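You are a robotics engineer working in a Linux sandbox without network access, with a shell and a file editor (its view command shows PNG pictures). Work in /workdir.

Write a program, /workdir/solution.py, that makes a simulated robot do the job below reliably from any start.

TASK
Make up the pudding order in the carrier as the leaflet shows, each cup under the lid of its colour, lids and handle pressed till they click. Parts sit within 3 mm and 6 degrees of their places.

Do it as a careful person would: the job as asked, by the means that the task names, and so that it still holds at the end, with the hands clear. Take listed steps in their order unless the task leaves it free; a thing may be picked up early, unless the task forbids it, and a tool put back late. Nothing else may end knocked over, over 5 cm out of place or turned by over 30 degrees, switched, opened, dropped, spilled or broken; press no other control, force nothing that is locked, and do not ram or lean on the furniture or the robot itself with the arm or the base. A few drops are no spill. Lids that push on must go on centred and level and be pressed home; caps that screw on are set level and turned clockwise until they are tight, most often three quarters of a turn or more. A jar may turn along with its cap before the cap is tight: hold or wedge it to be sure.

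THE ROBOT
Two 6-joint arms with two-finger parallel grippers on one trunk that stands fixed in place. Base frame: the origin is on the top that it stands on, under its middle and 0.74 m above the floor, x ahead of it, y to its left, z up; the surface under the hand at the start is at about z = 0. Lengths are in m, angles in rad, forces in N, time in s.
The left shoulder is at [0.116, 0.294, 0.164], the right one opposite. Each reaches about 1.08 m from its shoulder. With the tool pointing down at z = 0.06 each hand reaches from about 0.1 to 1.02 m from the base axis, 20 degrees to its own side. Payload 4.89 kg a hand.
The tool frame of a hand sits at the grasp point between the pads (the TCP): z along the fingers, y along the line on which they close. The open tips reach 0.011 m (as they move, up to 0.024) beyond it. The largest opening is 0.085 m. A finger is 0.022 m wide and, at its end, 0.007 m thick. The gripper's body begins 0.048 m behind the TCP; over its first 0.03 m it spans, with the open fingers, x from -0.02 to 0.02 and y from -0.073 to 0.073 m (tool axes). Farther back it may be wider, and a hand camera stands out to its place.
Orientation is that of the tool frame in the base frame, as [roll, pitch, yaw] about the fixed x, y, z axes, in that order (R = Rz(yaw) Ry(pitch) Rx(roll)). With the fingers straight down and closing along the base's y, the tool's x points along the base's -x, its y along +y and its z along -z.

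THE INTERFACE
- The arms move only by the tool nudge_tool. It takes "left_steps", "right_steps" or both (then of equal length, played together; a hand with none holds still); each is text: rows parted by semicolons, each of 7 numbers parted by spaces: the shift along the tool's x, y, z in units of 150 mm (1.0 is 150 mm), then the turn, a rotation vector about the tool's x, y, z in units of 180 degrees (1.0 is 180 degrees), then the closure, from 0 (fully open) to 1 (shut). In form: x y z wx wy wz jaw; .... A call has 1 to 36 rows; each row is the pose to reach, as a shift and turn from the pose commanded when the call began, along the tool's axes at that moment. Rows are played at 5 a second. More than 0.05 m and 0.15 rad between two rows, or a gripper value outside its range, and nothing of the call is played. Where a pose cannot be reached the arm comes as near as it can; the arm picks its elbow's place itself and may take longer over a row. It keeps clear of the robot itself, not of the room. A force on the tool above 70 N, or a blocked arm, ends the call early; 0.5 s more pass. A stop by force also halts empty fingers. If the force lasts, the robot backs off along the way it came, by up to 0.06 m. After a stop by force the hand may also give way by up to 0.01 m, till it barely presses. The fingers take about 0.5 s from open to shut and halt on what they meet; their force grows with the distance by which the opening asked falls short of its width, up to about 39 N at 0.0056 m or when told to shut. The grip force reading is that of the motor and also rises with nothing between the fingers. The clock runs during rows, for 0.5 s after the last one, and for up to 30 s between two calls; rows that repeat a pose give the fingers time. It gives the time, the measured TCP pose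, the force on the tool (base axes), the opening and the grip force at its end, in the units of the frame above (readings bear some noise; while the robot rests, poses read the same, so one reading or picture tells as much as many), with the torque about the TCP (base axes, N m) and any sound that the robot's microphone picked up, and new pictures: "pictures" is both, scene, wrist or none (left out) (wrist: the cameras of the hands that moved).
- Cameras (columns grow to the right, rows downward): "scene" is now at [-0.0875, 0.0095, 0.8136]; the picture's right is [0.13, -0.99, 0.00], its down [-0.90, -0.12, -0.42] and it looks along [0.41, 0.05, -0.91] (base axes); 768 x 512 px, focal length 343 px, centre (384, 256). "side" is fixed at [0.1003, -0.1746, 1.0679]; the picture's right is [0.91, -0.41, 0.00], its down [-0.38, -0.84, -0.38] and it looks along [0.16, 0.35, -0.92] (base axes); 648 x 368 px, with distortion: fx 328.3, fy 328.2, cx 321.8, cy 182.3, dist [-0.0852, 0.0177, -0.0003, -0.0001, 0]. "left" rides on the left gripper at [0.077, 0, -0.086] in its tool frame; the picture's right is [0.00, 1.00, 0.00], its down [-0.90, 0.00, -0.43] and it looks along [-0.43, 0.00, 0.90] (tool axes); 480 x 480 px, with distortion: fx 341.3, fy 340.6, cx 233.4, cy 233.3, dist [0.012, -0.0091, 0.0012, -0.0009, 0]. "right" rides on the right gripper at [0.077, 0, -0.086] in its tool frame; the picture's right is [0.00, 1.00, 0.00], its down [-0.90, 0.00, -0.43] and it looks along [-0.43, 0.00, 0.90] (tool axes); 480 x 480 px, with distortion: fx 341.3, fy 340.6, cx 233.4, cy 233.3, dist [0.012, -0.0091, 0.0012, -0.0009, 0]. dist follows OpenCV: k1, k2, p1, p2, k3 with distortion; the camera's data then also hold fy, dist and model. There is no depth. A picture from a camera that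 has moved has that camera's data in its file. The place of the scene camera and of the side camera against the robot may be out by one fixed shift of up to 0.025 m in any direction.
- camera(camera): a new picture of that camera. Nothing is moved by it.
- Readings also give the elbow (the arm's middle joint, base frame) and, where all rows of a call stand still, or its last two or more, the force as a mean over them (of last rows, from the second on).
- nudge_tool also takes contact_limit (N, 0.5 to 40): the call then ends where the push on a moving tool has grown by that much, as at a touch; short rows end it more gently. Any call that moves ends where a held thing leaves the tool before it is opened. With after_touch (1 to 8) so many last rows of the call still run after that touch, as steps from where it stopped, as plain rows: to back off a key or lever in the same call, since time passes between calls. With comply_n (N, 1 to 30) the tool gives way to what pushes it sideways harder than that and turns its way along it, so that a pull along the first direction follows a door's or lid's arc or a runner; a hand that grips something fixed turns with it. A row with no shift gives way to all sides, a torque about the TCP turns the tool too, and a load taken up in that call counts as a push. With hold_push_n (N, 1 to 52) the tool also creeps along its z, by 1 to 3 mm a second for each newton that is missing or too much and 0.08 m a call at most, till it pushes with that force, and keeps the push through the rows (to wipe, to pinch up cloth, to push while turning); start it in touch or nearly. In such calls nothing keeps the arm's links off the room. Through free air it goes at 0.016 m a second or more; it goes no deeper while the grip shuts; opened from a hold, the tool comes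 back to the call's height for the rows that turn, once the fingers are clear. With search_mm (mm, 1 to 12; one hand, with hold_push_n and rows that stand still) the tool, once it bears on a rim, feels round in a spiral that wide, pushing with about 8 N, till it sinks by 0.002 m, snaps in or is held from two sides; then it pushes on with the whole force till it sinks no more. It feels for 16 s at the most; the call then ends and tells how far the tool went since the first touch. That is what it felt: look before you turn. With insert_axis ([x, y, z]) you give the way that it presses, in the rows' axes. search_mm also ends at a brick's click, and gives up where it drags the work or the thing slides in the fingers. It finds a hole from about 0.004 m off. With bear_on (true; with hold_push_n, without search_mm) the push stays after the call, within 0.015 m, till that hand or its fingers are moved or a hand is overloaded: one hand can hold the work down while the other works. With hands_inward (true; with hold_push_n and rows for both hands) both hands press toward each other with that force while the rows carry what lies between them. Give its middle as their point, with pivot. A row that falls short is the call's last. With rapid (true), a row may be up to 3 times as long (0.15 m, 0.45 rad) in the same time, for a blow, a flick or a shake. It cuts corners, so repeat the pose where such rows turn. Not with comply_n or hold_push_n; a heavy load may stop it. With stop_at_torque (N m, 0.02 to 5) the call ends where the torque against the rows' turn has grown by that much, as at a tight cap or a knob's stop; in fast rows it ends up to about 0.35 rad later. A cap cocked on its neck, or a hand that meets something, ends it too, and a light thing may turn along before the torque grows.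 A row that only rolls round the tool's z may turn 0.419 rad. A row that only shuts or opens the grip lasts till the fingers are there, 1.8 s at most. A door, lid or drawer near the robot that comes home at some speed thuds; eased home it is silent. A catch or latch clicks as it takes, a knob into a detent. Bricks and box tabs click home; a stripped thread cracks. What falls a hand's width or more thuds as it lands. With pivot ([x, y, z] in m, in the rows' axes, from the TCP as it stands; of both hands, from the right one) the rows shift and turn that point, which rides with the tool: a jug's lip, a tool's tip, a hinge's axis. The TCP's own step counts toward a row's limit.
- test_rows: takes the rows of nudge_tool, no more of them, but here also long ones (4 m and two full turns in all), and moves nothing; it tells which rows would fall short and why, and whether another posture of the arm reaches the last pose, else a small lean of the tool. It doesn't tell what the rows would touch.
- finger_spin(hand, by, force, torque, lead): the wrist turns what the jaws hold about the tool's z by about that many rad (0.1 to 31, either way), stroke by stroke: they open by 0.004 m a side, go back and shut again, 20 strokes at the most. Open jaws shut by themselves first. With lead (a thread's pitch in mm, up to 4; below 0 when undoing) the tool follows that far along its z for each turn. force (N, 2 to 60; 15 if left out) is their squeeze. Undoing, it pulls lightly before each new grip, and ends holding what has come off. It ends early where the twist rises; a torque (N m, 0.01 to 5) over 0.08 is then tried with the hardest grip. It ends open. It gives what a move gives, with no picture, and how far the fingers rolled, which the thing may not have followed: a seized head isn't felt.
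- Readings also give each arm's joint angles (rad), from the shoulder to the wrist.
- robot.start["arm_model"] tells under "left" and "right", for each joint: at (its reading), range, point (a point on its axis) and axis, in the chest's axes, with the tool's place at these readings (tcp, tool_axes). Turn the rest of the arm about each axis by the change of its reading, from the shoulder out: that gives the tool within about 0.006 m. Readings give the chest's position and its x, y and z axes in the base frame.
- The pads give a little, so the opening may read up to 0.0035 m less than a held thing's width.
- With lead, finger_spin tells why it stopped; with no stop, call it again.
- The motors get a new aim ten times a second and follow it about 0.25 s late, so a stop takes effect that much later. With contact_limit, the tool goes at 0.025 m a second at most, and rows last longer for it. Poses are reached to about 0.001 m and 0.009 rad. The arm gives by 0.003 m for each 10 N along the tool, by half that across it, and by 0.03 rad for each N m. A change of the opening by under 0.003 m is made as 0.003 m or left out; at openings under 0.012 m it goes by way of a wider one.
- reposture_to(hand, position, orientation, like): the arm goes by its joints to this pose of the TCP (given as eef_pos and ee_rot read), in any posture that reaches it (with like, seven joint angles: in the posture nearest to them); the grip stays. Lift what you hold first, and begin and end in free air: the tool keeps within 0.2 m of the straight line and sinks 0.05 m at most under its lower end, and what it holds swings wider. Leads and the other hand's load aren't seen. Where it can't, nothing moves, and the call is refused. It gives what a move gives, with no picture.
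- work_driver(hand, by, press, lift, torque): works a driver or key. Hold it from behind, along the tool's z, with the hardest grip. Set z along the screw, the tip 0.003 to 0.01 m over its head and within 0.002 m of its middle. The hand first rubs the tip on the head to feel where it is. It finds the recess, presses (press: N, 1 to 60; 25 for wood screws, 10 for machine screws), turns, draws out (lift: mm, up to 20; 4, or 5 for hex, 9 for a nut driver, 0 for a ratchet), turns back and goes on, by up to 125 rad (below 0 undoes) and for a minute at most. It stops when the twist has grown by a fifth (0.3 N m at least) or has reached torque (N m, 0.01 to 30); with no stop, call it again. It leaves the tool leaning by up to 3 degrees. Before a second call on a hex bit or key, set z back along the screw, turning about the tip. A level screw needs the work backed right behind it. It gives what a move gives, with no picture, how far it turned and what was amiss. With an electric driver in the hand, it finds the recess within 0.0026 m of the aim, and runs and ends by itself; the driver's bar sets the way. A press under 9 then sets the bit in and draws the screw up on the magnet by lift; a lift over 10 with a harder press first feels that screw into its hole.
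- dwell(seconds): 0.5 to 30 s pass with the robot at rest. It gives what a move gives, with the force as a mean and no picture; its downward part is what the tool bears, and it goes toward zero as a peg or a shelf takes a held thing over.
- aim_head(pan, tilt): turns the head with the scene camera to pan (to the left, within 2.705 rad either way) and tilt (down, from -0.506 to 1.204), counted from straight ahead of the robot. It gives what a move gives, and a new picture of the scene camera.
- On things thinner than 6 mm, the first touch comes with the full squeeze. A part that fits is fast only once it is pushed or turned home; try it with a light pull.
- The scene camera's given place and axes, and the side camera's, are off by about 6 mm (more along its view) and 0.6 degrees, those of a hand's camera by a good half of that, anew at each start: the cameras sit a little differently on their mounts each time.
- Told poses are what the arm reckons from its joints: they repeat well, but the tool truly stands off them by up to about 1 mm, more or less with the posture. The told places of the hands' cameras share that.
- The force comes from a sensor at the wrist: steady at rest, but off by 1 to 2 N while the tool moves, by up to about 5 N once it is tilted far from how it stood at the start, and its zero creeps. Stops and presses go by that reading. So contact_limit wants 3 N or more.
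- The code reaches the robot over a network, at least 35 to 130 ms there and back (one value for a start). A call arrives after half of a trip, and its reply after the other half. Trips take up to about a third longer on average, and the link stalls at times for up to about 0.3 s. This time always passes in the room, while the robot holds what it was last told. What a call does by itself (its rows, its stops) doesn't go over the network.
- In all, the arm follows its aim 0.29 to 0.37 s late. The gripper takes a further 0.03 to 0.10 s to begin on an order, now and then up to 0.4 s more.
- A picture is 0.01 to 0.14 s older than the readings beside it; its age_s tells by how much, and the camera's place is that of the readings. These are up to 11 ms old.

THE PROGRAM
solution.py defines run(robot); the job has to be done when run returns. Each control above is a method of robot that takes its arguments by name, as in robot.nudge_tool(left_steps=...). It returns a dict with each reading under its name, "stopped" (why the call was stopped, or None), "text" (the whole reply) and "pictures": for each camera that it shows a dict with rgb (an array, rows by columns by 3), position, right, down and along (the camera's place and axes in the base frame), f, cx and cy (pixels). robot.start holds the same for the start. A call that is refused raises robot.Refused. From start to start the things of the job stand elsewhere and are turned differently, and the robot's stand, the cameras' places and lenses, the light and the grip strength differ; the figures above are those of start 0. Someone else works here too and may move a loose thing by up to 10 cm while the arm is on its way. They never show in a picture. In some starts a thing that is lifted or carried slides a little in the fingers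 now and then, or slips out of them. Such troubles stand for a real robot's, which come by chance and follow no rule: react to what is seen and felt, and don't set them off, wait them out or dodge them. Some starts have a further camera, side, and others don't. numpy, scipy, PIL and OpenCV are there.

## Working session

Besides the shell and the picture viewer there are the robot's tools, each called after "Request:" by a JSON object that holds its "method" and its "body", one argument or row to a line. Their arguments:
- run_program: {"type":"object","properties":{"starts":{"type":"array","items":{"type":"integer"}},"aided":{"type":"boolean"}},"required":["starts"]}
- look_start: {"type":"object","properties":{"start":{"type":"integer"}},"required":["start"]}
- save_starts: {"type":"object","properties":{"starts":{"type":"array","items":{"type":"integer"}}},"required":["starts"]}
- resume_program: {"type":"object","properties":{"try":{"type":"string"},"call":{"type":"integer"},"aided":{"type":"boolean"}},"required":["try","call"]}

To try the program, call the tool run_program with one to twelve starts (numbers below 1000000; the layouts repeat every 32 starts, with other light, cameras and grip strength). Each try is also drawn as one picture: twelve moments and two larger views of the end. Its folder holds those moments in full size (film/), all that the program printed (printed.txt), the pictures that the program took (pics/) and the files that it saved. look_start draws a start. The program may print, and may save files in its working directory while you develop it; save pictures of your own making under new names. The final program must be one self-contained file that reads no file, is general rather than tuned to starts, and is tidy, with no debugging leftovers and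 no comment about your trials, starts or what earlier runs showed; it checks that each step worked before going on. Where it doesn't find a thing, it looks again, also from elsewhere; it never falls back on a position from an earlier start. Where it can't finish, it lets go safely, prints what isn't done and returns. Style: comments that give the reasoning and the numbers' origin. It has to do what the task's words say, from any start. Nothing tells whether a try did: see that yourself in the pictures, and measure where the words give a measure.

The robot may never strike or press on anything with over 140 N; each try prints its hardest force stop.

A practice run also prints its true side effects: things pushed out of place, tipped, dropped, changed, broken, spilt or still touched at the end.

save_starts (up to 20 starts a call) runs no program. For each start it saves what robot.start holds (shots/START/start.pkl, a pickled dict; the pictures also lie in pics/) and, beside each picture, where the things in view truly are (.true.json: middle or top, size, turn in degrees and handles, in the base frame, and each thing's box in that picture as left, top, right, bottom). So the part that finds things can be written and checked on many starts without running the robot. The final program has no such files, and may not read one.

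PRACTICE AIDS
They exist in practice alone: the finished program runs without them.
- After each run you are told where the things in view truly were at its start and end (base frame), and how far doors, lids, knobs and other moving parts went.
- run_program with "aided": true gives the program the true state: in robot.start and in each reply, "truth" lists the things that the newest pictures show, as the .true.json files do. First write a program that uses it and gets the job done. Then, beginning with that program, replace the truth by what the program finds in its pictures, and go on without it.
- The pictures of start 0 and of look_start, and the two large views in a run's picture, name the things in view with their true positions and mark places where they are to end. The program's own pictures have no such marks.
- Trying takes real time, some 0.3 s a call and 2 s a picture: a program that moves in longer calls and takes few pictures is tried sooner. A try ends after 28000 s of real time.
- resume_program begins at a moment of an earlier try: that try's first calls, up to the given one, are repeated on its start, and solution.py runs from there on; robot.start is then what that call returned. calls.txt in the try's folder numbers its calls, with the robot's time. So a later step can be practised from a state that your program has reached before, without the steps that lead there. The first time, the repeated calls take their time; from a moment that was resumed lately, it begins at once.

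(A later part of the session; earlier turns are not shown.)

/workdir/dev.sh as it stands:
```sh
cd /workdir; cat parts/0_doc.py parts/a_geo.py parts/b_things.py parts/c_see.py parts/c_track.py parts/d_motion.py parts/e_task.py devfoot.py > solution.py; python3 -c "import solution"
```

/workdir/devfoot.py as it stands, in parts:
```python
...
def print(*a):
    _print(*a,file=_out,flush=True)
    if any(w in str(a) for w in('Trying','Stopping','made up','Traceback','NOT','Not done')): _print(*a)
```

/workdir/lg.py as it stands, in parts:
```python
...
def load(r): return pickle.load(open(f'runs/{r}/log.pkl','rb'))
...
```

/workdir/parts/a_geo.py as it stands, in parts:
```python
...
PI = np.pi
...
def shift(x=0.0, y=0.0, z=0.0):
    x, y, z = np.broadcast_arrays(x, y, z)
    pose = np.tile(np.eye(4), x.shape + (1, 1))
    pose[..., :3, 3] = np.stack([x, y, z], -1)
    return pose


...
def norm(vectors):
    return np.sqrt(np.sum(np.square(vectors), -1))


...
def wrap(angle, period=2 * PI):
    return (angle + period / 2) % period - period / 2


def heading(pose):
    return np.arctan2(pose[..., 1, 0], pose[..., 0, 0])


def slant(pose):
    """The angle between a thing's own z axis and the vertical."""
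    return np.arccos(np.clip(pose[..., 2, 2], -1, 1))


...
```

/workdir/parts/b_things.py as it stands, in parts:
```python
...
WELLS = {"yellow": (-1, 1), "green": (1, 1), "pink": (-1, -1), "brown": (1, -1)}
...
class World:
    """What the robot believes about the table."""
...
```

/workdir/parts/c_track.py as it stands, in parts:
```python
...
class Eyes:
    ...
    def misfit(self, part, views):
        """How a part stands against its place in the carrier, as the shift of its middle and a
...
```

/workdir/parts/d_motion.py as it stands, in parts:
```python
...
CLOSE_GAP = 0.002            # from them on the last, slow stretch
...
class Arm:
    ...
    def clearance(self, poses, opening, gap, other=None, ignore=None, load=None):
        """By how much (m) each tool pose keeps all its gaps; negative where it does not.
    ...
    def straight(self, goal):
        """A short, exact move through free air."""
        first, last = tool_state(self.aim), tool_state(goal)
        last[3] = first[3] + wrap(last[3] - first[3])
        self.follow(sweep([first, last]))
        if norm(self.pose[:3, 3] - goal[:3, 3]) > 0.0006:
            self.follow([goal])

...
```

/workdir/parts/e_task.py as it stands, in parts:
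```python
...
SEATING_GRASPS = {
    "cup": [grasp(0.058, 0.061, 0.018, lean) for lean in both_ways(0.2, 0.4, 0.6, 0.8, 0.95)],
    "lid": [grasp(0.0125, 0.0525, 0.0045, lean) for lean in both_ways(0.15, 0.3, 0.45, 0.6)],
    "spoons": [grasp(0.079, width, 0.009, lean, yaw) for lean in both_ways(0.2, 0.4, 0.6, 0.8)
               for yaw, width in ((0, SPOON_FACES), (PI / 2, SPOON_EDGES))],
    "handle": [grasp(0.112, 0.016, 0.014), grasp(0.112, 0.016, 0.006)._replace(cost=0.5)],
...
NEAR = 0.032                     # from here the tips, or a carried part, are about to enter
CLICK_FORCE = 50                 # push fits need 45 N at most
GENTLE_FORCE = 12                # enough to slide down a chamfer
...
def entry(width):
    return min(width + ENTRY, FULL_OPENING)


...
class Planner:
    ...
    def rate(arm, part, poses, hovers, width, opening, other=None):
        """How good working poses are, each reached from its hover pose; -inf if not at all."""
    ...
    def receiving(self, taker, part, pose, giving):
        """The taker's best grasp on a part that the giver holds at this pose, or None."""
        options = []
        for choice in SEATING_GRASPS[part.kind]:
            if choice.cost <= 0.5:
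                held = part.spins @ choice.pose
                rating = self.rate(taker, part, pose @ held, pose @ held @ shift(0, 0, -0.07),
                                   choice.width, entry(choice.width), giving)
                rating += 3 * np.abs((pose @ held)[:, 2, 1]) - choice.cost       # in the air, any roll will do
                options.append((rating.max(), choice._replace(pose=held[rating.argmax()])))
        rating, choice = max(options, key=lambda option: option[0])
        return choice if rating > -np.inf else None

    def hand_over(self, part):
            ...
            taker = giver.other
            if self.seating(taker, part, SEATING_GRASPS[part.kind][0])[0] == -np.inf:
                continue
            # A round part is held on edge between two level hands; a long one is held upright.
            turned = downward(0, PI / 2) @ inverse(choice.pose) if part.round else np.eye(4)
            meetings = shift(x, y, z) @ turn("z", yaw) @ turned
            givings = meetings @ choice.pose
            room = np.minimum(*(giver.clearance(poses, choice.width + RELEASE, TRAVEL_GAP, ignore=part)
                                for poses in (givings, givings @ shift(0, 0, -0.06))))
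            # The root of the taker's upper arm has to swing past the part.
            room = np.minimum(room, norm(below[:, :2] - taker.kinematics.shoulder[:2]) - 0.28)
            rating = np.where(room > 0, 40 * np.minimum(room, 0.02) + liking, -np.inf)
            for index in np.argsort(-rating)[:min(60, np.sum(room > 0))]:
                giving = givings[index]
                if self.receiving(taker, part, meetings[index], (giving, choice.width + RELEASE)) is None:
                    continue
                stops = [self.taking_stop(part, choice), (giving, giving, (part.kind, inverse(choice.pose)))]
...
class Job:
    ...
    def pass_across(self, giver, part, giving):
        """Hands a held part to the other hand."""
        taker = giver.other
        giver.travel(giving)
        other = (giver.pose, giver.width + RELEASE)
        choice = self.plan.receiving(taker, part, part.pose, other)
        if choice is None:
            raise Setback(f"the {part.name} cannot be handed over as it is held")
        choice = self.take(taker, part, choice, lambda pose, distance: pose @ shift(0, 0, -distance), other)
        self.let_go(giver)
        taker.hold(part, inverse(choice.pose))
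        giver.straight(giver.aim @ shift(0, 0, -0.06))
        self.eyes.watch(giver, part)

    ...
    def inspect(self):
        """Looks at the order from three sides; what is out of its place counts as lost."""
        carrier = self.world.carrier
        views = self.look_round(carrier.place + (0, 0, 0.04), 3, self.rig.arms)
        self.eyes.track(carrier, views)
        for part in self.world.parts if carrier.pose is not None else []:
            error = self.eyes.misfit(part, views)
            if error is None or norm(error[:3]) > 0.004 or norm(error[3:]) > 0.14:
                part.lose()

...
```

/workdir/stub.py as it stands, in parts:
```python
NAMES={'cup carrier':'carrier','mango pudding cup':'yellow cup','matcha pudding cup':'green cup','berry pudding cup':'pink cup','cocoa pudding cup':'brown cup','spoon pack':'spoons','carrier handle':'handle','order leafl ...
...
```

Request:
{"method": "run_program", "body": {
  "starts": [67,68],
  "aided": true
}}

```text
start 67: the program ran to its end; ended at 3159 s after 1311 calls; force stops 0; side effects: none; picture: runs/012_start67/film.png
truly, at the start (base frame, m): cup carrier middle [0.209, 0.149, 0.015], turned 73.0 degrees; mango pudding cup middle [0.407, 0.116, 0.03], turned -104.0 degrees; matcha pudding cup middle [0.198, 0.393, 0.03], turned -79.0 degrees; berry pudding cup middle [0.358, 0.338, 0.03], turned -18.0 degrees; cocoa pudding cup middle [0.463, 0.424, 0.03], turned -158.0 degrees; spoon pack middle [0.305, 0.439, 0.044], turned -95.0 degrees; yellow pudding lid middle [0.423, -0.169, 0.008], turned -154.0 degrees; green pudding lid middle [0.205, -0.054, 0.008], turned -5.0 degrees; pink pudding lid middle [0.209, -0.215, 0.008], turned 66.0 degrees; brown pudding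 lid middle [0.38, -0.043, 0.008], turned 66.0 degrees; carrier handle middle [0.128, -0.191, 0.012], turned 126.0 degrees; order leaflet middle [0.613, 0.142, 0.133], turned -90.0 degrees; handle holder middle [0.31, -0.265, 0.01], turned 90.0 degrees
truly, at the end (base frame, m): cup carrier middle [0.21, 0.149, 0.015], turned 74.0 degrees; mango pudding cup middle [0.153, 0.118, 0.034], turned 153.0 degrees; matcha pudding cup middle [0.178, 0.206, 0.034], turned -112.0 degrees; berry pudding cup middle [0.242, 0.091, 0.034], turned -62.0 degrees; cocoa pudding cup middle [0.268, 0.18, 0.034], turned -154.0 degrees; spoon pack middle [0.284, 0.127, 0.048], turned 74.0 degrees; yellow pudding lid middle [0.153, 0.118, 0.068], turned 50.0 degrees; green pudding lid middle [0.178, 0.206, 0.068], turned 55.0 degrees; pink pudding lid middle [0.242, 0.091, 0.068], turned 70.0 degrees; brown pudding lid middle [0.268, 0.18, 0.068], turned 116.0 degrees; carrier handle middle [0.21, 0.149, 0.064], turned -106.0 degrees
Trying again: the left arm fell short of a pose.
Trying again: the yellow cup was not found.
Trying again: the yellow cup was not found.
Trying again: the yellow cup was not found.
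Trying again: the yellow cup was not found.
Trying again: the yellow cup was not found.
Trying again: the yellow cup was not found.
Trying again: the yellow cup was not found.
Trying again: the yellow cup was not found.
Stopping: the yellow cup could not be put in its place.
Not done: yellow cup, green cup, pink cup, brown cup.

start 68: the program ran to its end; ended at 2566 s after 1044 calls; force stops 0; side effects: none; picture: runs/012_start68/film.png
truly, at the start (base frame, m): cup carrier middle [0.342, -0.065, 0.015], turned -98.0 degrees; mango pudding cup middle [0.11, 0.275, 0.03], turned -50.0 degrees; matcha pudding cup middle [0.43, 0.094, 0.03], turned -178.0 degrees; berry pudding cup middle [0.38, 0.228, 0.03], turned -53.0 degrees; cocoa pudding cup middle [0.275, 0.095, 0.03], turned -13.0 degrees; spoon pack middle [0.294, 0.285, 0.044], turned -88.0 degrees; yellow pudding lid middle [0.345, -0.268, 0.008], turned 59.0 degrees; green pudding lid middle [0.152, -0.177, 0.008], turned 154.0 degrees; pink pudding lid middle [0.452, -0.246, 0.008], turned 166.0 degrees; carrier handle middle [0.48, -0.462, 0.011], turned 109.0 degrees; handle holder middle [0.31, -0.465, 0.01], turned 90.0 degrees; order leaflet middle [0.627, -0.102, 0.133], turned -95.0 degrees
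truly, at the end (base frame, m): cup carrier middle [0.343, -0.064, 0.015], turned -99.0 degrees; mango pudding cup middle [0.395, -0.025, 0.034], turned -84.0 degrees; matcha pudding cup middle [0.381, -0.116, 0.034], turned 162.0 degrees; berry pudding cup middle [0.304, -0.011, 0.034], turned 64.0 degrees; cocoa pudding cup middle [0.291, -0.102, 0.034], turned -102.0 degrees; spoon pack middle [0.267, -0.053, 0.048], turned 82.0 degrees; yellow pudding lid middle [0.395, -0.025, 0.068], turned 110.0 degrees; green pudding lid middle [0.381, -0.116, 0.068], turned 176.0 degrees; pink pudding lid middle [0.304, -0.011, 0.068], turned -86.0 degrees; brown pudding lid middle [0.291, -0.102, 0.068], turned -135.0 degrees; carrier handle middle [0.343, -0.064, 0.064], turned -98.0 degrees
Trying again: the yellow cup was not found.
Trying again: the yellow cup was not found.
Trying again: the yellow cup was not found.
Trying again: the yellow cup was not found.
Trying again: the yellow cup was not found.
Trying again: the yellow cup was not found.
Trying again: the yellow cup was not found.
Trying again: the yellow cup was not found.
Stopping: the yellow cup could not be put in its place.
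Not done: yellow cup, green cup, pink cup, brown cup.
```

View /workdir/runs/012_start67/film.png

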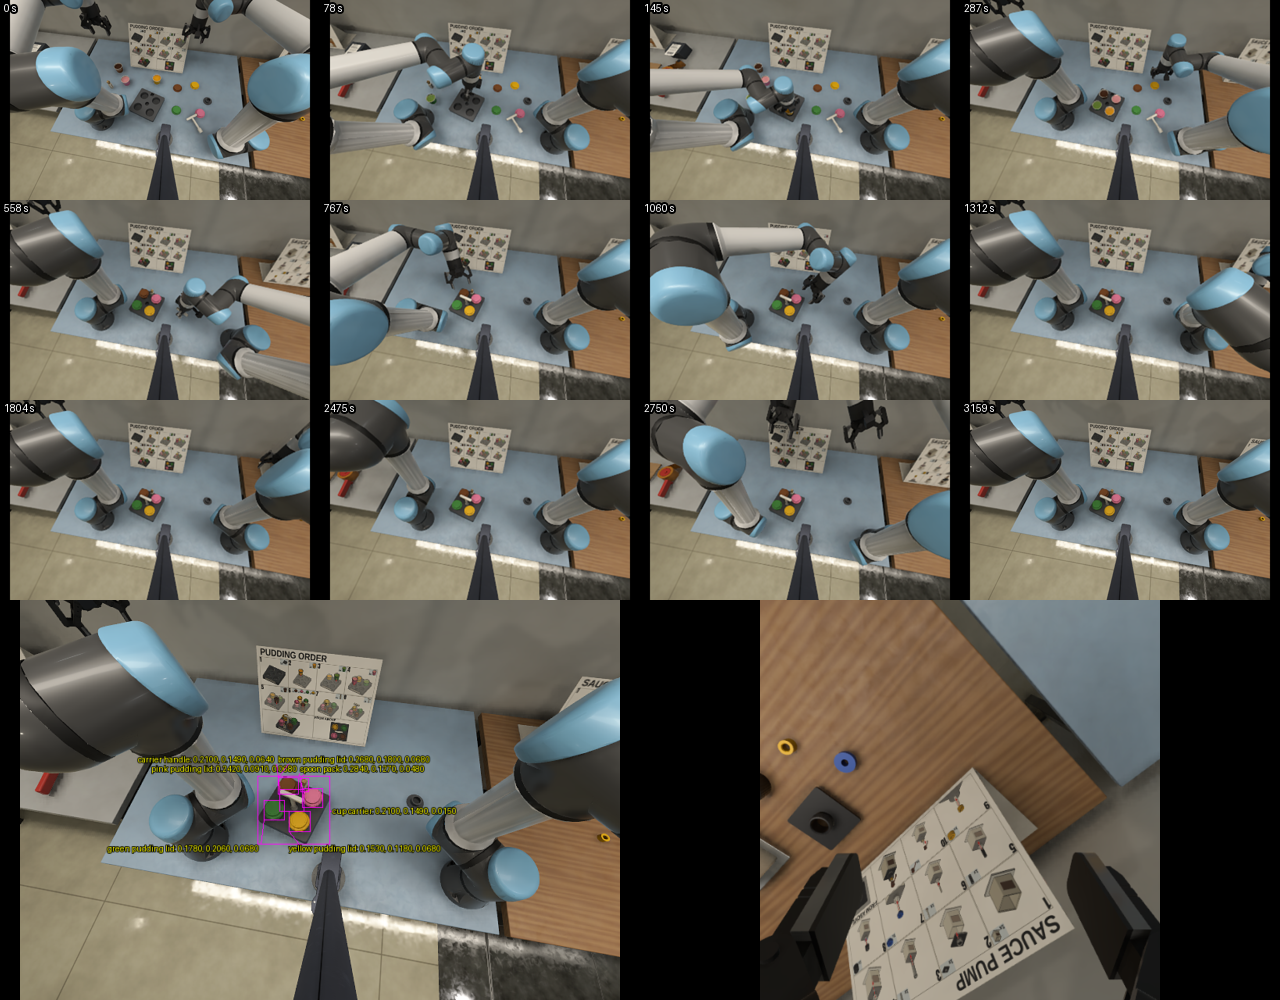

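```bash
cd /workdir && cat runs/012_start67/notes.txt | cut -c1-300 | head -20; cat runs/012_start68/notes.txt | cut -c1-300 | head; grep -n snap runs/012_start68/calls.txt | head; head -5 runs/012_start68/calls.txt | cut -c1-200; python3 - <<'E'
from lg import *
L=load('012_start68')
print([ (e['call'][0],e['time']) for e in L if e.get('heard')])
print(L[-1].get('truth',[None])[0])
for e in L:
    if e.get('truth'): print(e['truth'][1]);break
E
```

```text
   [call 298 t 540.4 heard None | None ['row 4 (row 4: the arm would meet the other arm; short by 0.016 m and 0.0 rad)'] ]
Trying again: the left arm fell short of a pose.
Trying again: the yellow cup was not found.
Trying again: the yellow cup was not found.
Trying again: the yellow cup was not found.
Trying again: the yellow cup was not found.
Trying again: the yellow cup was not found.
Trying again: the yellow cup was not found.
Trying again: the yellow cup was not found.
Trying again: the yellow cup was not found.
Stopping: the yellow cup could not be put in its place.
Not done: yellow cup, green cup, pink cup, brown cup.
Trying again: the yellow cup was not found.
Trying again: the yellow cup was not found.
Trying again: the yellow cup was not found.
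Trying again: the yellow cup was not found.
Trying again: the yellow cup was not found.
Trying again: the yellow cup was not found.
Trying again: the yellow cup was not found.
Trying again: the yellow cup was not found.
Stopping: the yellow cup could not be put in its place.
Not done: yellow cup, green cup, pink cup, brown cup.
1 3.5 s nudge_tool
2 6.1 s nudge_tool
3 6.1 s camera
4 9.2 s nudge_tool
5 9.2 s camera
[(155, 284.6), (180, 328.6), (206, 372.6), (233, 417.3), (300, 532.7)]
{'name': 'cup carrier', 'centre': [0.343, -0.064, 0.015], 'size': [0.184, 0.184, 0.03], 'yaw': -99.0, 'tilt': 0, 'foot_top_z': [0.0, 0.03]}
{'name': 'mango pudding cup', 'centre': [0.11, 0.275, 0.03], 'size': [0.062, 0.062, 0.06], 'yaw': -50.0, 'tilt': 0, 'foot_top_z': [0.0, 0.06]}
```

```bash
cd /workdir && python3 lg.py 012_start67 290 304 l; sed -n 292,300p runs/012_start67/calls.txt; python3 - <<'E'
from lg import *
L=load('012_start67')
for e in L[294:300]: print(e['call'],e.get('loads'))
E
```

```text
290 nudge_ t530 l [ 0.215 -0.058  0.218 -0.52  -0.001  1.566] w14 q[0.833 0.841 1.061 0.339 1.26  0.002] r [ 0.199 -0.049  0.314  1.055 -0.008  0.003] w33 
293 nudge_ t532 l [ 0.215 -0.058  0.218 -0.52  -0.001  1.566] w14 q[0.833 0.841 1.061 0.339 1.26  0.002] r [ 0.199 -0.05   0.313  1.055 -0.008  0.003] w33 
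294 nudge_ t533 l [ 0.215 -0.058  0.218 -0.52  -0.001  1.566] w14 q[0.833 0.841 1.061 0.339 1.26  0.002] r [ 0.2   -0.049  0.313  1.055 -0.008  0.003] w33 
295 nudge_ t536 l [ 0.215 -0.058  0.218 -0.52  -0.001  1.565] w14 q[0.833 0.841 1.061 0.339 1.26  0.002] r [ 0.2   -0.05   0.281  1.055 -0.008  0.003] w33 
296 nudge_ t538 l [ 0.215 -0.058  0.217 -0.522 -0.002  1.564] w14 q[0.833 0.841 1.061 0.34  1.26  0.002] r [ 0.2   -0.05   0.281  1.055 -0.012  0.01 ] w16 
297 nudge_ t539 l [ 0.214 -0.059  0.217 -0.52  -0.     1.573] w25 q[ 0.833  0.846  1.059  0.333  1.26  -0.002] r [ 0.2   -0.05   0.281  1.055 -0.012  0.01 ] w16 
298 nudge_ t540 l [ 0.248 -0.077  0.217 -0.52  -0.     1.573] w25 q[ 0.815  0.941  0.881  0.248  1.276 -0.002] r [ 0.2   -0.05   0.281  1.055 -0.012  0.01 ] w16 
300 nudge_ t547 l [ 0.449  0.628  0.419  0.796 -0.007  0.002] w25 q[-0.801 -0.15   1.522  1.37   1.564 -0.005] r [ 0.2   -0.05   0.281  1.055 -0.012  0.01 ] w16 
301 nudge_ t549 l [ 0.449  0.628  0.419  0.797 -0.005  0.002] w25 q[-0.801 -0.15   1.522  1.37   1.566 -0.005] r [ 0.16  -0.079  0.212  1.055 -0.002  0.   ] w16 
302 nudge_ t557 l [ 0.449  0.628  0.419  0.797 -0.005  0.002] w25 q[-0.801 -0.15   1.522  1.37   1.566 -0.007] r [ 0.16  -0.079  0.124  1.055  0.006  0.007] w16 
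303 nudge_ t558 l [ 0.449  0.628  0.419  0.797 -0.005  0.002] w25 q[-0.801 -0.15   1.522  1.37   1.566 -0.007] r [ 0.16  -0.081  0.123  1.046 -0.002  0.   ] w16 
304 nudge_ t559 l [ 0.449  0.628  0.419  0.797 -0.005  0.002] w25 q[-0.801 -0.15   1.522  1.37   1.566 -0.007] r [ 0.16  -0.081  0.123  1.046 -0.002  0.   ] w28 
292 530.1 s camera
293 531.8 s nudge_tool
294 532.8 s nudge_tool
295 536.0 s nudge_tool
296 537.5 s nudge_tool
297 538.9 s nudge_tool
298 540.4 s nudge_tool
299 540.4 s camera
300 547.0 s nudge_tool
(294, 'nudge_tool', {}) None
(295, 'nudge_tool', {'contact_limit': 4}) None
(296, 'nudge_tool', {}) None
(297, 'nudge_tool', {}) None
(298, 'nudge_tool', {}) None
(299, 'camera', {'camera': 'right'}) {'left': None, 'right': 'handle'}
```

```bash
cd /workdir && python3 - <<'E'
import re
p='parts/e_task.py';s=open(p).read()
s=s.replace('''        """The taker's best grasp on a part that the giver holds at this pose, or None."""
        options = []
        for choice in SEATING_GRASPS[part.kind]:
            if choice.cost <= 0.5:
                held = part.spins @ choice.pose
                rating = self.rate(taker, part, pose @ held, pose @ held @ shift(0, 0, -0.07),
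                                   choice.width, entry(choice.width), giving)
''','''        """The taker's best grasp on a part that the giver holds at this pose, or None."""
        options = []
        for choice in SEATING_GRASPS[part.kind]:
            if choice.cost <= 0.5:
                held = part.spins @ choice.pose
                rating = self.rate(taker, part, pose @ held, pose @ held @ shift(0, 0, -0.07),
                                   choice.width, entry(choice.width), giving)
                withdrawn = (giving[0] @ WITHDRAW, giving[1])
                rating[taker.clearance(pose @ held, choice.width, CLOSE_GAP, withdrawn, part) < 0] = -np.inf
''')
s=s.replace("for poses in (givings, givings @ shift(0, 0, -0.06))))","for poses in (givings, givings @ WITHDRAW)))")
s=s.replace("giver.straight(giver.aim @ shift(0, 0, -0.06))","giver.straight(giver.aim @ WITHDRAW)")
s=s.replace("CLICK_FORCE = 50 ","WITHDRAW = shift(0, 0, -0.06)    # how a hand backs away from a part that it has handed over\nCLICK_FORCE = 50 ")
s=s.replace('''        for part in self.world.parts if carrier.pose is not None else []:
            error = self.eyes.misfit(part, views)
''','''        # The cups are hidden by now, but each lid is fast on its cup and shows where that stands.
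        for part in self.world.parts[len(WELLS):] if carrier.pose is not None else []:
            error = self.eyes.misfit(part, views)
''')
open(p,'w').write(s)
E
cat > bel.py <<'E'
# beliefs of a run against the truth: at each picture the belief that stood before it
from lg import *
def rows(run):
    L=load(run);W=World();by={t.name:t for t in W.things};out=[];last=None;prev=None
    for e in L:
        if 'left_eef_pos' in e: last=e
        if 'belief' not in e: continue
        tr={NAMES[t['name']]:t for t in e.get('truth',[]) if t['name'] in NAMES}
        for nm,(p,g,s) in e['belief'].items():
            if p is None or nm not in tr: continue
            th=by[nm];th.pose=p;t=tr[nm];d=(th.place-t['centre'])*1000
            dy=0 if th.round else np.degrees(wrap(heading(p)-np.radians(t['yaw']),PI/2 if th.kind=='spoons' else PI))
            out.append((e['call'][0],nm,'held' if g is not None else 'seated' if s else 'free',d,np.degrees(slant(p))-t['tilt'],dy))
    return out
if __name__=='__main__':
  lim=float(sys.argv[1])
  for run in sys.argv[2:]:
    print(run,load(run)[-1].get('time'));seen={}
    for n,nm,st,d,dt,dy in rows(run):
        if n<25 or nm in('leaflet','holder'): continue
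        if norm(d)>lim or abs(dt)>4 or abs(dy)>4:
            k=(nm,st,tuple(np.round(d/4)))
            if k not in seen: print('  ',n,nm,st,d.round(1),round(dt,1),round(dy,1))
            seen[k]=1
E
python3 bel.py 3 012_start67 012_start68 | head -60; sh dev.sh
```

```text
012_start67 3158.7
   26 yellow cup free [0. 4. 0.] 0.0 0
   26 pink cup free [-2.2  2.8  0. ] 0.0 0
   26 brown lid free [1.2 3.  0. ] 0.0 0
   26 spoons free [-1.2  7.2  0. ] 0.0 16.3
   26 handle free [-2.6  1.  -1.4] 1.2 -1.4
   29 brown cup free [-2.5  4.3  0. ] 0.0 0
   209 handle free [ 3.4 -5.2 -0.1] 0.0 -7.6
012_start68 2566.2
   28 carrier free [-5.1 -5.2  0. ] 0.0 -1.0
   28 green cup free [-5.  4.  0.] 0.0 0
   28 pink cup free [-5.   1.6  0. ] 0.0 0
   28 brown cup free [-3.5  1.2  0. ] 0.0 0
   28 yellow lid free [-5. -2.  0.] 0.0 0
   28 green lid free [-0.8 -4.2  0. ] 0.0 0
   28 pink lid free [-5.2 -2.   0. ] 0.0 0
   28 brown lid free [-1.8 -3.   0. ] 0.0 0
   28 spoons free [-4.   3.2  0. ] 0.0 0.3
   28 handle free [-2.5 -5.9 -0.4] 0.2 -1.7
```

Request:
{"method": "run_program", "body": {
  "starts": [64,65,69,71,73,76,77,78,79,84,86,94],
  "aided": true
}}

```text
start 64: the program ran to its end; ended at 680 s after 367 calls; force stops 0; side effects: none; picture: runs/013_start64/film.png
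truly, at the start (base frame, m): cup carrier middle [0.342, 0.109, 0.015], turned -101.0 degrees; mango pudding cup middle [0.227, 0.289, 0.03], turned -114.0 degrees; matcha pudding cup middle [0.21, 0.386, 0.03], turned -25.0 degrees; berry pudding cup middle [0.396, 0.391, 0.03], turned 23.0 degrees; cocoa pudding cup middle [0.416, 0.282, 0.03], turned -80.0 degrees; spoon pack middle [0.195, 0.496, 0.044], turned -105.0 degrees; yellow pudding lid middle [0.136, 0.049, 0.008], turned 157.0 degrees; green pudding lid middle [0.282, -0.085, 0.008], turned -108.0 degrees; pink pudding lid middle [0.166, -0.083, 0.008], turned -124.0 degrees; brown pudding lid middle [0.15, -0.288, 0.008], turned 41.0 degrees; carrier handle middle [0.413, -0.156, 0.011], turned 179.0 degrees; order leaflet middle [0.603, 0.113, 0.133], turned -82.0 degrees; handle holder middle [0.31, -0.265, 0.01], turned 90.0 degrees; red tape gun middle [0.264, 1.074, 0.029], turned 10.0 degrees
truly, at the end (base frame, m): cup carrier middle [0.342, 0.107, 0.015], turned -101.0 degrees; mango pudding cup middle [0.397, 0.143, 0.034], turned -152.0 degrees; matcha pudding cup middle [0.379, 0.052, 0.034], turned 173.0 degrees; berry pudding cup middle [0.306, 0.161, 0.034], turned 116.0 degrees; cocoa pudding cup middle [0.289, 0.07, 0.034], turned 139.0 degrees; spoon pack middle [0.266, 0.122, 0.048], turned 79.0 degrees; yellow pudding lid middle [0.397, 0.143, 0.068], turned -145.0 degrees; green pudding lid middle [0.379, 0.052, 0.068], turned -105.0 degrees; pink pudding lid middle [0.306, 0.161, 0.068], turned -61.0 degrees; brown pudding lid middle [0.289, 0.07, 0.068], turned -18.0 degrees; carrier handle middle [0.342, 0.107, 0.064], turned 79.0 degrees
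Trying again: the green cup slipped out of the right hand.
The order is made up.

start 65: the program ran to its end; ended at 596 s after 334 calls; force stops 0; side effects: none; picture: runs/013_start65/film.png
truly, at the start (base frame, m): cup carrier middle [0.372, 0.102, 0.015], turned -14.0 degrees; mango pudding cup middle [0.284, 0.4, 0.03], turned 69.0 degrees; matcha pudding cup middle [0.432, 0.371, 0.03], turned -111.0 degrees; berry pudding cup middle [0.283, 0.27, 0.03], turned -80.0 degrees; cocoa pudding cup middle [0.255, 0.554, 0.03], turned -139.0 degrees; spoon pack middle [0.185, 0.407, 0.044], turned -83.0 degrees; yellow pudding lid middle [0.233, -0.374, 0.008], turned -151.0 degrees; green pudding lid middle [0.283, -0.073, 0.008], turned 91.0 degrees; pink pudding lid middle [0.178, -0.243, 0.008], turned -154.0 degrees; brown pudding lid middle [0.165, 0.04, 0.008], turned -117.0 degrees; carrier handle middle [0.507, -0.198, 0.011], turned -153.0 degrees; order leaflet middle [0.606, 0.188, 0.133], turned -92.0 degrees; handle holder middle [0.31, -0.265, 0.01], turned 90.0 degrees
truly, at the end (base frame, m): cup carrier middle [0.372, 0.101, 0.015], turned -14.0 degrees; mango pudding cup middle [0.339, 0.158, 0.034], turned 103.0 degrees; matcha pudding cup middle [0.428, 0.135, 0.034], turned -109.0 degrees; berry pudding cup middle [0.316, 0.067, 0.034], turned 37.0 degrees; cocoa pudding cup middle [0.406, 0.045, 0.034], turned 177.0 degrees; spoon pack middle [0.353, 0.026, 0.048], turned 166.0 degrees; yellow pudding lid middle [0.339, 0.158, 0.068], turned 24.0 degrees; green pudding lid middle [0.428, 0.135, 0.068], turned 176.0 degrees; pink pudding lid middle [0.316, 0.067, 0.068], turned 143.0 degrees; brown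 pudding lid middle [0.406, 0.045, 0.068], turned -109.0 degrees; carrier handle middle [0.372, 0.101, 0.064], turned -14.0 degrees
The order is made up.

start 69: the program ran to its end; ended at 1226 s after 604 calls; force stops 0; side effects: none; picture: runs/013_start69/film.png
truly, at the start (base frame, m): cup carrier middle [0.346, 0.126, 0.015], turned 170.0 degrees; mango pudding cup middle [0.118, 0.292, 0.03], turned -82.0 degrees; matcha pudding cup middle [0.319, 0.317, 0.03], turned 162.0 degrees; berry pudding cup middle [0.423, 0.411, 0.03], turned 166.0 degrees; cocoa pudding cup middle [0.363, 0.556, 0.03], turned 96.0 degrees; spoon pack middle [0.442, 0.486, 0.044], turned -70.0 degrees; yellow pudding lid middle [0.145, -0.229, 0.008], turned 168.0 degrees; green pudding lid middle [0.281, -0.053, 0.008], turned -145.0 degrees; pink pudding lid middle [0.537, -0.171, 0.008], turned -88.0 degrees; brown pudding lid middle [0.091, 0.077, 0.008], turned -88.0 degrees; carrier handle middle [0.348, -0.284, 0.011], turned 155.0 degrees; order leaflet middle [0.643, 0.135, 0.133], turned -94.0 degrees; handle holder middle [0.31, -0.265, 0.01], turned 90.0 degrees
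truly, at the end (base frame, m): cup carrier middle [0.346, 0.126, 0.015], turned 170.0 degrees; mango pudding cup middle [0.384, 0.073, 0.034], turned 159.0 degrees; matcha pudding cup middle [0.293, 0.088, 0.034], turned -53.0 degrees; berry pudding cup middle [0.4, 0.164, 0.034], turned 159.0 degrees; cocoa pudding cup middle [0.309, 0.179, 0.034], turned 179.0 degrees; spoon pack middle [0.359, 0.203, 0.048], turned -10.0 degrees; yellow pudding lid middle [0.384, 0.073, 0.068], turned -164.0 degrees; green pudding lid middle [0.293, 0.088, 0.068], turned 151.0 degrees; pink pudding lid middle [0.4, 0.164, 0.068], turned -49.0 degrees; brown pudding lid middle [0.309, 0.179, 0.068], turned 107.0 degrees; carrier handle middle [0.348, -0.284, 0.011], turned 155.0 degrees
Trying again: the yellow lid was not gripped properly.
Trying again: there is no room for the fingers at the brown lid.
Trying again: there is no room for the fingers at the brown lid.
Trying again: there is no room for the fingers at the brown lid.
Trying again: there is no room for the fingers at the brown lid.
Trying again: no way was found to take the handle to its place.
Trying again: no way was found to take the handle to its place.
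Trying again: no way was found to take the handle to its place.
Trying again: no way was found to take the handle to its place.
Trying again: no way was found to take the handle to its place.
Trying again: no way was found to take the handle to its place.
Trying again: no way was found to take the handle to its place.
Trying again: no way was found to take the handle to its place.
Stopping: the handle could not be put in its place.
Not done: handle.

start 71: the program ran to its end; ended at 1266 s after 597 calls; force stops 0; side effects: none; picture: runs/013_start71/film.png
truly, at the start (base frame, m): cup carrier middle [0.292, 0.046, 0.015], turned -88.0 degrees; mango pudding cup middle [0.31, 0.217, 0.03], turned 152.0 degrees; matcha pudding cup middle [0.479, 0.087, 0.03], turned 27.0 degrees; berry pudding cup middle [0.248, 0.324, 0.03], turned -178.0 degrees; cocoa pudding cup middle [0.367, 0.348, 0.03], turned 22.0 degrees; spoon pack middle [0.223, 0.423, 0.044], turned -114.0 degrees; yellow pudding lid middle [0.466, -0.037, 0.008], turned -87.0 degrees; green pudding lid middle [0.133, -0.003, 0.008], turned 83.0 degrees; pink pudding lid middle [0.309, -0.148, 0.008], turned -156.0 degrees; brown pudding lid middle [0.415, -0.218, 0.008], turned 3.0 degrees; carrier handle middle [0.083, -0.157, 0.011], turned -146.0 degrees; order leaflet middle [0.641, -0.015, 0.133], turned -89.0 degrees; handle holder middle [0.31, -0.315, 0.01], turned 90.0 degrees
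truly, at the end (base frame, m): cup carrier middle [0.293, 0.046, 0.015], turned -87.0 degrees; mango pudding cup middle [0.337, 0.094, 0.034], turned 157.0 degrees; matcha pudding cup middle [0.341, 0.002, 0.034], turned 0.0 degrees; berry pudding cup middle [0.244, 0.089, 0.034], turned -150.0 degrees; cocoa pudding cup middle [0.249, -0.003, 0.034], turned -128.0 degrees; spoon pack middle [0.204, 0.042, 0.04], turned -86.0 degrees; yellow pudding lid middle [0.337, 0.094, 0.068], turned -75.0 degrees; green pudding lid middle [0.341, 0.002, 0.068], turned 177.0 degrees; pink pudding lid middle [0.244, 0.089, 0.068], turned -54.0 degrees; brown pudding lid middle [0.249, -0.003, 0.068], turned -134.0 degrees; carrier handle middle [0.293, 0.046, 0.064], turned -87.0 degrees
Trying again: the pink cup is not where it was.
Trying again: there is no room for the fingers at the spoons.
Trying again: the spoons was not found.
Trying again: no way was found to take the spoons to its place.
Trying again: no way was found to take the spoons to its place.
Trying again: no way was found to take the spoons to its place.
Trying again: no way was found to take the spoons to its place.
Trying again: no way was found to take the spoons to its place.
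Trying again: no way was found to take the spoons to its place.
Trying again: no way was found to take the spoons to its place.
Stopping: the spoons could not be put in its place.
Not done: spoons.

start 73: the program ran to its end; ended at 1319 s after 684 calls; force stops 0; side effects: none; picture: runs/013_start73/film.png
truly, at the start (base frame, m): cup carrier middle [0.216, 0.006, 0.015], turned -85.0 degrees; mango pudding cup middle [0.405, 0.471, 0.03], turned -84.0 degrees; matcha pudding cup middle [0.438, 0.383, 0.03], turned -4.0 degrees; berry pudding cup middle [0.384, 0.262, 0.03], turned 157.0 degrees; cocoa pudding cup middle [0.208, 0.181, 0.03], turned 70.0 degrees; spoon pack middle [0.187, 0.342, 0.044], turned -87.0 degrees; yellow pudding lid middle [0.385, -0.132, 0.008], turned 177.0 degrees; green pudding lid middle [0.176, -0.162, 0.008], turned -25.0 degrees; pink pudding lid middle [0.287, -0.168, 0.008], turned -170.0 degrees; brown pudding lid middle [0.476, -0.267, 0.008], turned -34.0 degrees; carrier handle middle [0.3, -0.462, 0.012], turned -10.0 degrees; order leaflet middle [0.619, 0.057, 0.133], turned -91.0 degrees; handle holder middle [0.309, -0.378, 0.01], turned 119.0 degrees
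truly, at the end (base frame, m): cup carrier middle [0.217, 0.005, 0.015], turned -84.0 degrees; mango pudding cup middle [0.259, 0.056, 0.034], turned -100.0 degrees; matcha pudding cup middle [0.267, -0.035, 0.034], turned -76.0 degrees; berry pudding cup middle [0.167, 0.047, 0.034], turned -67.0 degrees; cocoa pudding cup middle [0.176, -0.045, 0.034], turned -151.0 degrees; spoon pack middle [0.141, -0.002, 0.048], turned -84.0 degrees; yellow pudding lid middle [0.259, 0.056, 0.068], turned -169.0 degrees; green pudding lid middle [0.267, -0.035, 0.068], turned 2.0 degrees; pink pudding lid middle [0.167, 0.047, 0.068], turned -48.0 degrees; brown pudding lid middle [0.176, -0.045, 0.068], turned -173.0 degrees; carrier handle middle [0.312, -0.114, 0.027], turned 31.0 degrees
Trying again: the handle was not gripped properly.
Trying again: the handle slipped out of the right hand.
Trying again: the handle was not gripped properly.
Trying again: the handle was not gripped properly.
Trying again: the handle was not gripped properly.
Trying again: the handle was not gripped properly.
Trying again: the handle was not gripped properly.
Trying again: the handle was not gripped properly.
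Stopping: the handle could not be put in its place.
Not done: handle.

start 76: the program ran to its end; ended at 649 s after 352 calls; force stops 0; side effects: none; picture: runs/013_start76/film.png
truly, at the start (base frame, m): cup carrier middle [0.321, 0.02, 0.015], turned -85.0 degrees; mango pudding cup middle [0.145, 0.218, 0.03], turned 50.0 degrees; matcha pudding cup middle [0.39, 0.352, 0.03], turned -158.0 degrees; berry pudding cup middle [0.382, 0.194, 0.03], turned -9.0 degrees; cocoa pudding cup middle [0.378, 0.479, 0.03], turned -115.0 degrees; spoon pack middle [0.332, 0.284, 0.044], turned -99.0 degrees; yellow pudding lid middle [0.429, -0.28, 0.008], turned -63.0 degrees; green pudding lid middle [0.205, -0.156, 0.008], turned -16.0 degrees; pink pudding lid middle [0.138, -0.295, 0.008], turned -34.0 degrees; brown pudding lid middle [0.389, -0.164, 0.008], turned 70.0 degrees; carrier handle middle [0.253, -0.391, 0.011], turned 21.0 degrees; order leaflet middle [0.627, -0.012, 0.133], turned -92.0 degrees; handle holder middle [0.31, -0.365, 0.01], turned 90.0 degrees
truly, at the end (base frame, m): cup carrier middle [0.322, 0.021, 0.015], turned -85.0 degrees; mango pudding cup middle [0.364, 0.072, 0.034], turned 18.0 degrees; matcha pudding cup middle [0.372, -0.021, 0.034], turned 145.0 degrees; berry pudding cup middle [0.272, 0.064, 0.034], turned 47.0 degrees; cocoa pudding cup middle [0.28, -0.028, 0.034], turned 79.0 degrees; spoon pack middle [0.246, 0.014, 0.048], turned 95.0 degrees; yellow pudding lid middle [0.364, 0.072, 0.068], turned -29.0 degrees; green pudding lid middle [0.372, -0.021, 0.068], turned 12.0 degrees; pink pudding lid middle [0.272, 0.064, 0.068], turned 180.0 degrees; brown pudding lid middle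 [0.28, -0.028, 0.068], turned 12.0 degrees; carrier handle middle [0.322, 0.021, 0.064], turned 96.0 degrees
Trying again: there is no room for the fingers at the spoons.
The order is made up.

start 77: the program ran to its end; ended at 635 s after 339 calls; force stops 0; side effects: none; picture: runs/013_start77/film.png
truly, at the start (base frame, m): cup carrier middle [0.315, 0.01, 0.015], turned -90.0 degrees; mango pudding cup middle [0.282, 0.206, 0.03], turned -149.0 degrees; matcha pudding cup middle [0.426, 0.162, 0.03], turned -159.0 degrees; berry pudding cup middle [0.148, 0.1, 0.03], turned -83.0 degrees; cocoa pudding cup middle [0.066, 0.22, 0.03], turned 149.0 degrees; spoon pack middle [0.181, 0.316, 0.044], turned -129.0 degrees; yellow pudding lid middle [0.374, -0.229, 0.008], turned 92.0 degrees; green pudding lid middle [0.38, -0.135, 0.008], turned -83.0 degrees; pink pudding lid middle [0.315, -0.464, 0.008], turned -70.0 degrees; brown pudding lid middle [0.23, -0.189, 0.008], turned -87.0 degrees; carrier handle middle [0.46, -0.407, 0.011], turned -95.0 degrees; order leaflet middle [0.624, -0.092, 0.133], turned -87.0 degrees; handle holder middle [0.31, -0.365, 0.01], turned 90.0 degrees
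truly, at the end (base frame, m): cup carrier middle [0.316, 0.01, 0.015], turned -90.0 degrees; mango pudding cup middle [0.362, 0.056, 0.034], turned -156.0 degrees; matcha pudding cup middle [0.361, -0.037, 0.034], turned 171.0 degrees; berry pudding cup middle [0.269, 0.056, 0.034], turned -46.0 degrees; cocoa pudding cup middle [0.27, -0.036, 0.034], turned -85.0 degrees; spoon pack middle [0.238, 0.01, 0.048], turned -90.0 degrees; yellow pudding lid middle [0.362, 0.056, 0.068], turned 147.0 degrees; green pudding lid middle [0.361, -0.037, 0.068], turned -74.0 degrees; pink pudding lid middle [0.269, 0.056, 0.068], turned 79.0 degrees; brown pudding lid middle [0.27, -0.036, 0.068], turned -137.0 degrees; carrier handle middle [0.316, 0.01, 0.064], turned -91.0 degrees
Trying again: the green cup is not where it was.
The order is made up.

start 78: the program ran to its end; ended at 749 s after 388 calls; force stops 0; side effects: none; picture: runs/013_start78/film.png
truly, at the start (base frame, m): cup carrier middle [0.316, 0.119, 0.015], turned -92.0 degrees; mango pudding cup middle [0.252, 0.269, 0.03], turned 0.0 degrees; matcha pudding cup middle [0.457, 0.303, 0.03], turned -163.0 degrees; berry pudding cup middle [0.36, 0.292, 0.03], turned -70.0 degrees; cocoa pudding cup middle [0.317, 0.408, 0.03], turned -76.0 degrees; spoon pack middle [0.267, 0.346, 0.044], turned -90.0 degrees; yellow pudding lid middle [0.327, -0.159, 0.008], turned -17.0 degrees; green pudding lid middle [0.115, 0.028, 0.008], turned -109.0 degrees; pink pudding lid middle [0.133, -0.188, 0.008], turned 99.0 degrees; brown pudding lid middle [0.443, -0.073, 0.008], turned -101.0 degrees; carrier handle middle [0.175, -0.353, 0.011], turned 173.0 degrees; order leaflet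 middle [0.611, 0.046, 0.133], turned -90.0 degrees; handle holder middle [0.31, -0.265, 0.01], turned 90.0 degrees
truly, at the end (base frame, m): cup carrier middle [0.317, 0.12, 0.015], turned -92.0 degrees; mango pudding cup middle [0.365, 0.165, 0.034], turned -28.0 degrees; matcha pudding cup middle [0.361, 0.072, 0.034], turned 156.0 degrees; berry pudding cup middle [0.273, 0.169, 0.034], turned 83.0 degrees; cocoa pudding cup middle [0.269, 0.077, 0.034], turned 66.0 degrees; spoon pack middle [0.239, 0.124, 0.048], turned -92.0 degrees; yellow pudding lid middle [0.365, 0.165, 0.068], turned 3.0 degrees; green pudding lid middle [0.361, 0.072, 0.068], turned -127.0 degrees; pink pudding lid middle [0.273, 0.169, 0.068], turned -133.0 degrees; brown pudding lid middle [0.269, 0.077, 0.068], turned -177.0 degrees; carrier handle middle [0.317, 0.12, 0.064], turned 88.0 degrees
Trying again: the pink cup is not where it was.
Trying again: the pink lid slipped out of the left hand.
The order is made up.

start 79: the program ran to its end; ended at 813 s after 439 calls; force stops 0; side effects: none; picture: runs/013_start79/film.png
truly, at the start (base frame, m): cup carrier middle [0.286, 0.033, 0.015], turned 15.0 degrees; matcha pudding cup middle [0.172, 0.282, 0.03], turned -174.0 degrees; berry pudding cup middle [0.26, 0.213, 0.03], turned -17.0 degrees; cocoa pudding cup middle [0.406, 0.329, 0.03], turned 158.0 degrees; spoon pack middle [0.333, 0.346, 0.044], turned -81.0 degrees; yellow pudding lid middle [0.439, -0.227, 0.008], turned 160.0 degrees; green pudding lid middle [0.111, 0.012, 0.008], turned 19.0 degrees; pink pudding lid middle [0.065, -0.17, 0.008], turned -107.0 degrees; brown pudding lid middle [0.286, -0.147, 0.008], turned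 23.0 degrees; carrier handle middle [0.318, -0.437, 0.011], turned -139.0 degrees; order leaflet middle [0.581, 0.06, 0.133], turned -86.0 degrees; handle holder middle [0.26, -0.365, 0.01], turned 90.0 degrees
truly, at the end (base frame, m): cup carrier middle [0.287, 0.032, 0.015], turned 15.0 degrees; mango pudding cup middle [0.23, 0.064, 0.034], turned 7.0 degrees; matcha pudding cup middle [0.319, 0.088, 0.034], turned 170.0 degrees; berry pudding cup middle [0.254, -0.025, 0.034], turned 176.0 degrees; cocoa pudding cup middle [0.343, -0.001, 0.034], turned 119.0 degrees; spoon pack middle [0.307, -0.042, 0.048], turned -165.0 degrees; yellow pudding lid middle [0.23, 0.064, 0.068], turned -85.0 degrees; green pudding lid middle [0.319, 0.088, 0.068], turned 35.0 degrees; pink pudding lid middle [0.254, -0.025, 0.068], turned -137.0 degrees; brown pudding lid middle [0.343, -0.001, 0.068], turned 48.0 degrees; carrier handle middle [0.287, 0.032, 0.064], turned 15.0 degrees
Trying again: there is no room for the fingers at the green lid.
Trying again: there is no room for the fingers at the green lid.
Trying again: there is no room for the fingers at the green lid.
Trying again: the green lid cannot be seated as it is held.
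The order is made up.

start 84: the program ran to its end; ended at 1010 s after 562 calls; force stops 0; side effects: none; picture: runs/013_start84/film.png
truly, at the start (base frame, m): cup carrier middle [0.337, 0.042, 0.015], turned -88.0 degrees; mango pudding cup middle [0.13, 0.14, 0.03], turned -49.0 degrees; matcha pudding cup middle [0.248, 0.204, 0.03], turned -175.0 degrees; berry pudding cup middle [0.502, 0.357, 0.03], turned 38.0 degrees; cocoa pudding cup middle [0.138, 0.005, 0.03], turned -93.0 degrees; spoon pack middle [0.269, 0.405, 0.044], turned -104.0 degrees; yellow pudding lid middle [0.311, -0.262, 0.008], turned -87.0 degrees; green pudding lid middle [0.092, -0.132, 0.008], turned -135.0 degrees; pink pudding lid middle [0.148, -0.305, 0.008], turned 51.0 degrees; brown pudding lid middle [0.267, -0.148, 0.008], turned -161.0 degrees; carrier handle middle [0.489, -0.324, 0.012], turned 78.0 degrees; order leaflet middle [0.595, 0.026, 0.133], turned -77.0 degrees; handle holder middle [0.422, -0.34, 0.01], turned 113.0 degrees
truly, at the end (base frame, m): cup carrier middle [0.338, 0.038, 0.015], turned -88.0 degrees; mango pudding cup middle [0.382, 0.087, 0.034], turned -98.0 degrees; matcha pudding cup middle [0.385, -0.005, 0.034], turned 135.0 degrees; berry pudding cup middle [0.289, 0.083, 0.034], turned 142.0 degrees; cocoa pudding cup middle [0.294, -0.009, 0.034], turned -166.0 degrees; spoon pack middle [0.261, 0.035, 0.048], turned 92.0 degrees; yellow pudding lid middle [0.382, 0.087, 0.068], turned -32.0 degrees; green pudding lid middle [0.385, -0.005, 0.068], turned -85.0 degrees; pink pudding lid middle [0.289, 0.083, 0.068], turned -89.0 degrees; brown pudding lid middle [0.294, -0.009, 0.068], turned 149.0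 degrees; carrier handle middle [0.338, 0.038, 0.064], turned -88.0 degrees
Trying again: the spoons is not where it was.
Trying again: the handle does not go in.
Trying again: the handle slipped out of the left hand.
Trying again: the left arm fell short of a pose.
The order is made up.

start 86: the program ran to its end; ended at 370 s after 150 calls; force stops 0; side effects: none; picture: runs/013_start86/film.png
truly, at the start (base frame, m): cup carrier middle [0.275, -0.059, 0.015], turned -169.0 degrees; mango pudding cup middle [0.346, 0.114, 0.03], turned 164.0 degrees; matcha pudding cup middle [0.317, 0.457, 0.03], turned -131.0 degrees; berry pudding cup middle [0.043, 0.227, 0.03], turned -67.0 degrees; cocoa pudding cup middle [0.401, 0.232, 0.03], turned -139.0 degrees; spoon pack middle [0.261, 0.328, 0.044], turned -73.0 degrees; yellow pudding lid middle [0.254, -0.269, 0.008], turned -90.0 degrees; green pudding lid middle [0.459, 0.076, 0.008], turned -86.0 degrees; pink pudding lid middle [0.443, -0.169, 0.008], turned 18.0 degrees; brown pudding lid middle [0.423, -0.319, 0.008], turned -48.0 degrees; carrier handle middle [0.233, -0.407, 0.011], turned 65.0 degrees; order leaflet middle [0.618, 0.022, 0.133], turned -88.0 degrees; handle holder middle [0.31, -0.365, 0.01], turned 90.0 degrees
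truly, at the end (base frame, m): cup carrier middle [0.275, -0.059, 0.015], turned -169.0 degrees; mango pudding cup middle [0.346, 0.114, 0.03], turned 164.0 degrees; matcha pudding cup middle [0.317, 0.457, 0.03], turned -131.0 degrees; berry pudding cup middle [0.043, 0.227, 0.03], turned -67.0 degrees; cocoa pudding cup middle [0.401, 0.232, 0.03], turned -139.0 degrees; spoon pack middle [0.261, 0.328, 0.044], turned -73.0 degrees; yellow pudding lid middle [0.254, -0.269, 0.008], turned -90.0 degrees; green pudding lid middle [0.459, 0.076, 0.008], turned -86.0 degrees; pink pudding lid middle [0.443, -0.169, 0.008], turned 18.0 degrees; brown pudding lid middle [0.423, -0.319, 0.008], turned -48.0 degrees; carrier handle middle [0.233, -0.407, 0.011], turned 65.0 degrees
Stopping: the carrier was not found.
Not done: yellow cup, green cup, pink cup, brown cup, yellow lid, green lid, pink lid, brown lid, spoons, handle.

start 94: the program ran to its end; ended at 847 s after 427 calls; force stops 0; side effects: none; picture: runs/013_start94/film.png
truly, at the start (base frame, m): cup carrier middle [0.213, 0.015, 0.015], turned -90.0 degrees; mango pudding cup middle [0.145, 0.247, 0.03], turned -51.0 degrees; matcha pudding cup middle [0.308, 0.192, 0.03], turned -167.0 degrees; berry pudding cup middle [0.432, 0.206, 0.03], turned -11.0 degrees; cocoa pudding cup middle [0.42, 0.3, 0.03], turned -113.0 degrees; spoon pack middle [0.341, 0.35, 0.044], turned -64.0 degrees; yellow pudding lid middle [0.459, -0.336, 0.008], turned -127.0 degrees; green pudding lid middle [0.404, -0.191, 0.008], turned 93.0 degrees; pink pudding lid middle [0.187, -0.387, 0.008], turned 28.0 degrees; brown pudding lid middle [0.107, -0.242, 0.008], turned 179.0 degrees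; carrier handle middle [0.289, -0.198, 0.011], turned 17.0 degrees; order leaflet middle [0.617, -0.035, 0.133], turned -84.0 degrees; handle holder middle [0.31, -0.365, 0.01], turned 90.0 degrees
truly, at the end (base frame, m): cup carrier middle [0.214, 0.015, 0.015], turned -90.0 degrees; mango pudding cup middle [0.261, 0.061, 0.034], turned -56.0 degrees; matcha pudding cup middle [0.259, -0.03, 0.034], turned 169.0 degrees; berry pudding cup middle [0.168, 0.062, 0.034], turned 69.0 degrees; cocoa pudding cup middle [0.169, -0.03, 0.034], turned 103.0 degrees; spoon pack middle [0.137, 0.015, 0.048], turned 90.0 degrees; yellow pudding lid middle [0.261, 0.061, 0.068], turned -44.0 degrees; green pudding lid middle [0.259, -0.03, 0.068], turned 63.0 degrees; pink pudding lid middle [0.168, 0.062, 0.068], turned 0.0 degrees; brown pudding lid middle [0.169, -0.03, 0.068], turned 130.0 degrees; carrier handle middle [0.214, 0.015, 0.064], turned -90.0 degrees
Trying again: the pink cup is not where it was.
Trying again: the yellow lid slipped out of the right hand.
Trying again: the yellow lid was not gripped properly.
The order is made up.
```

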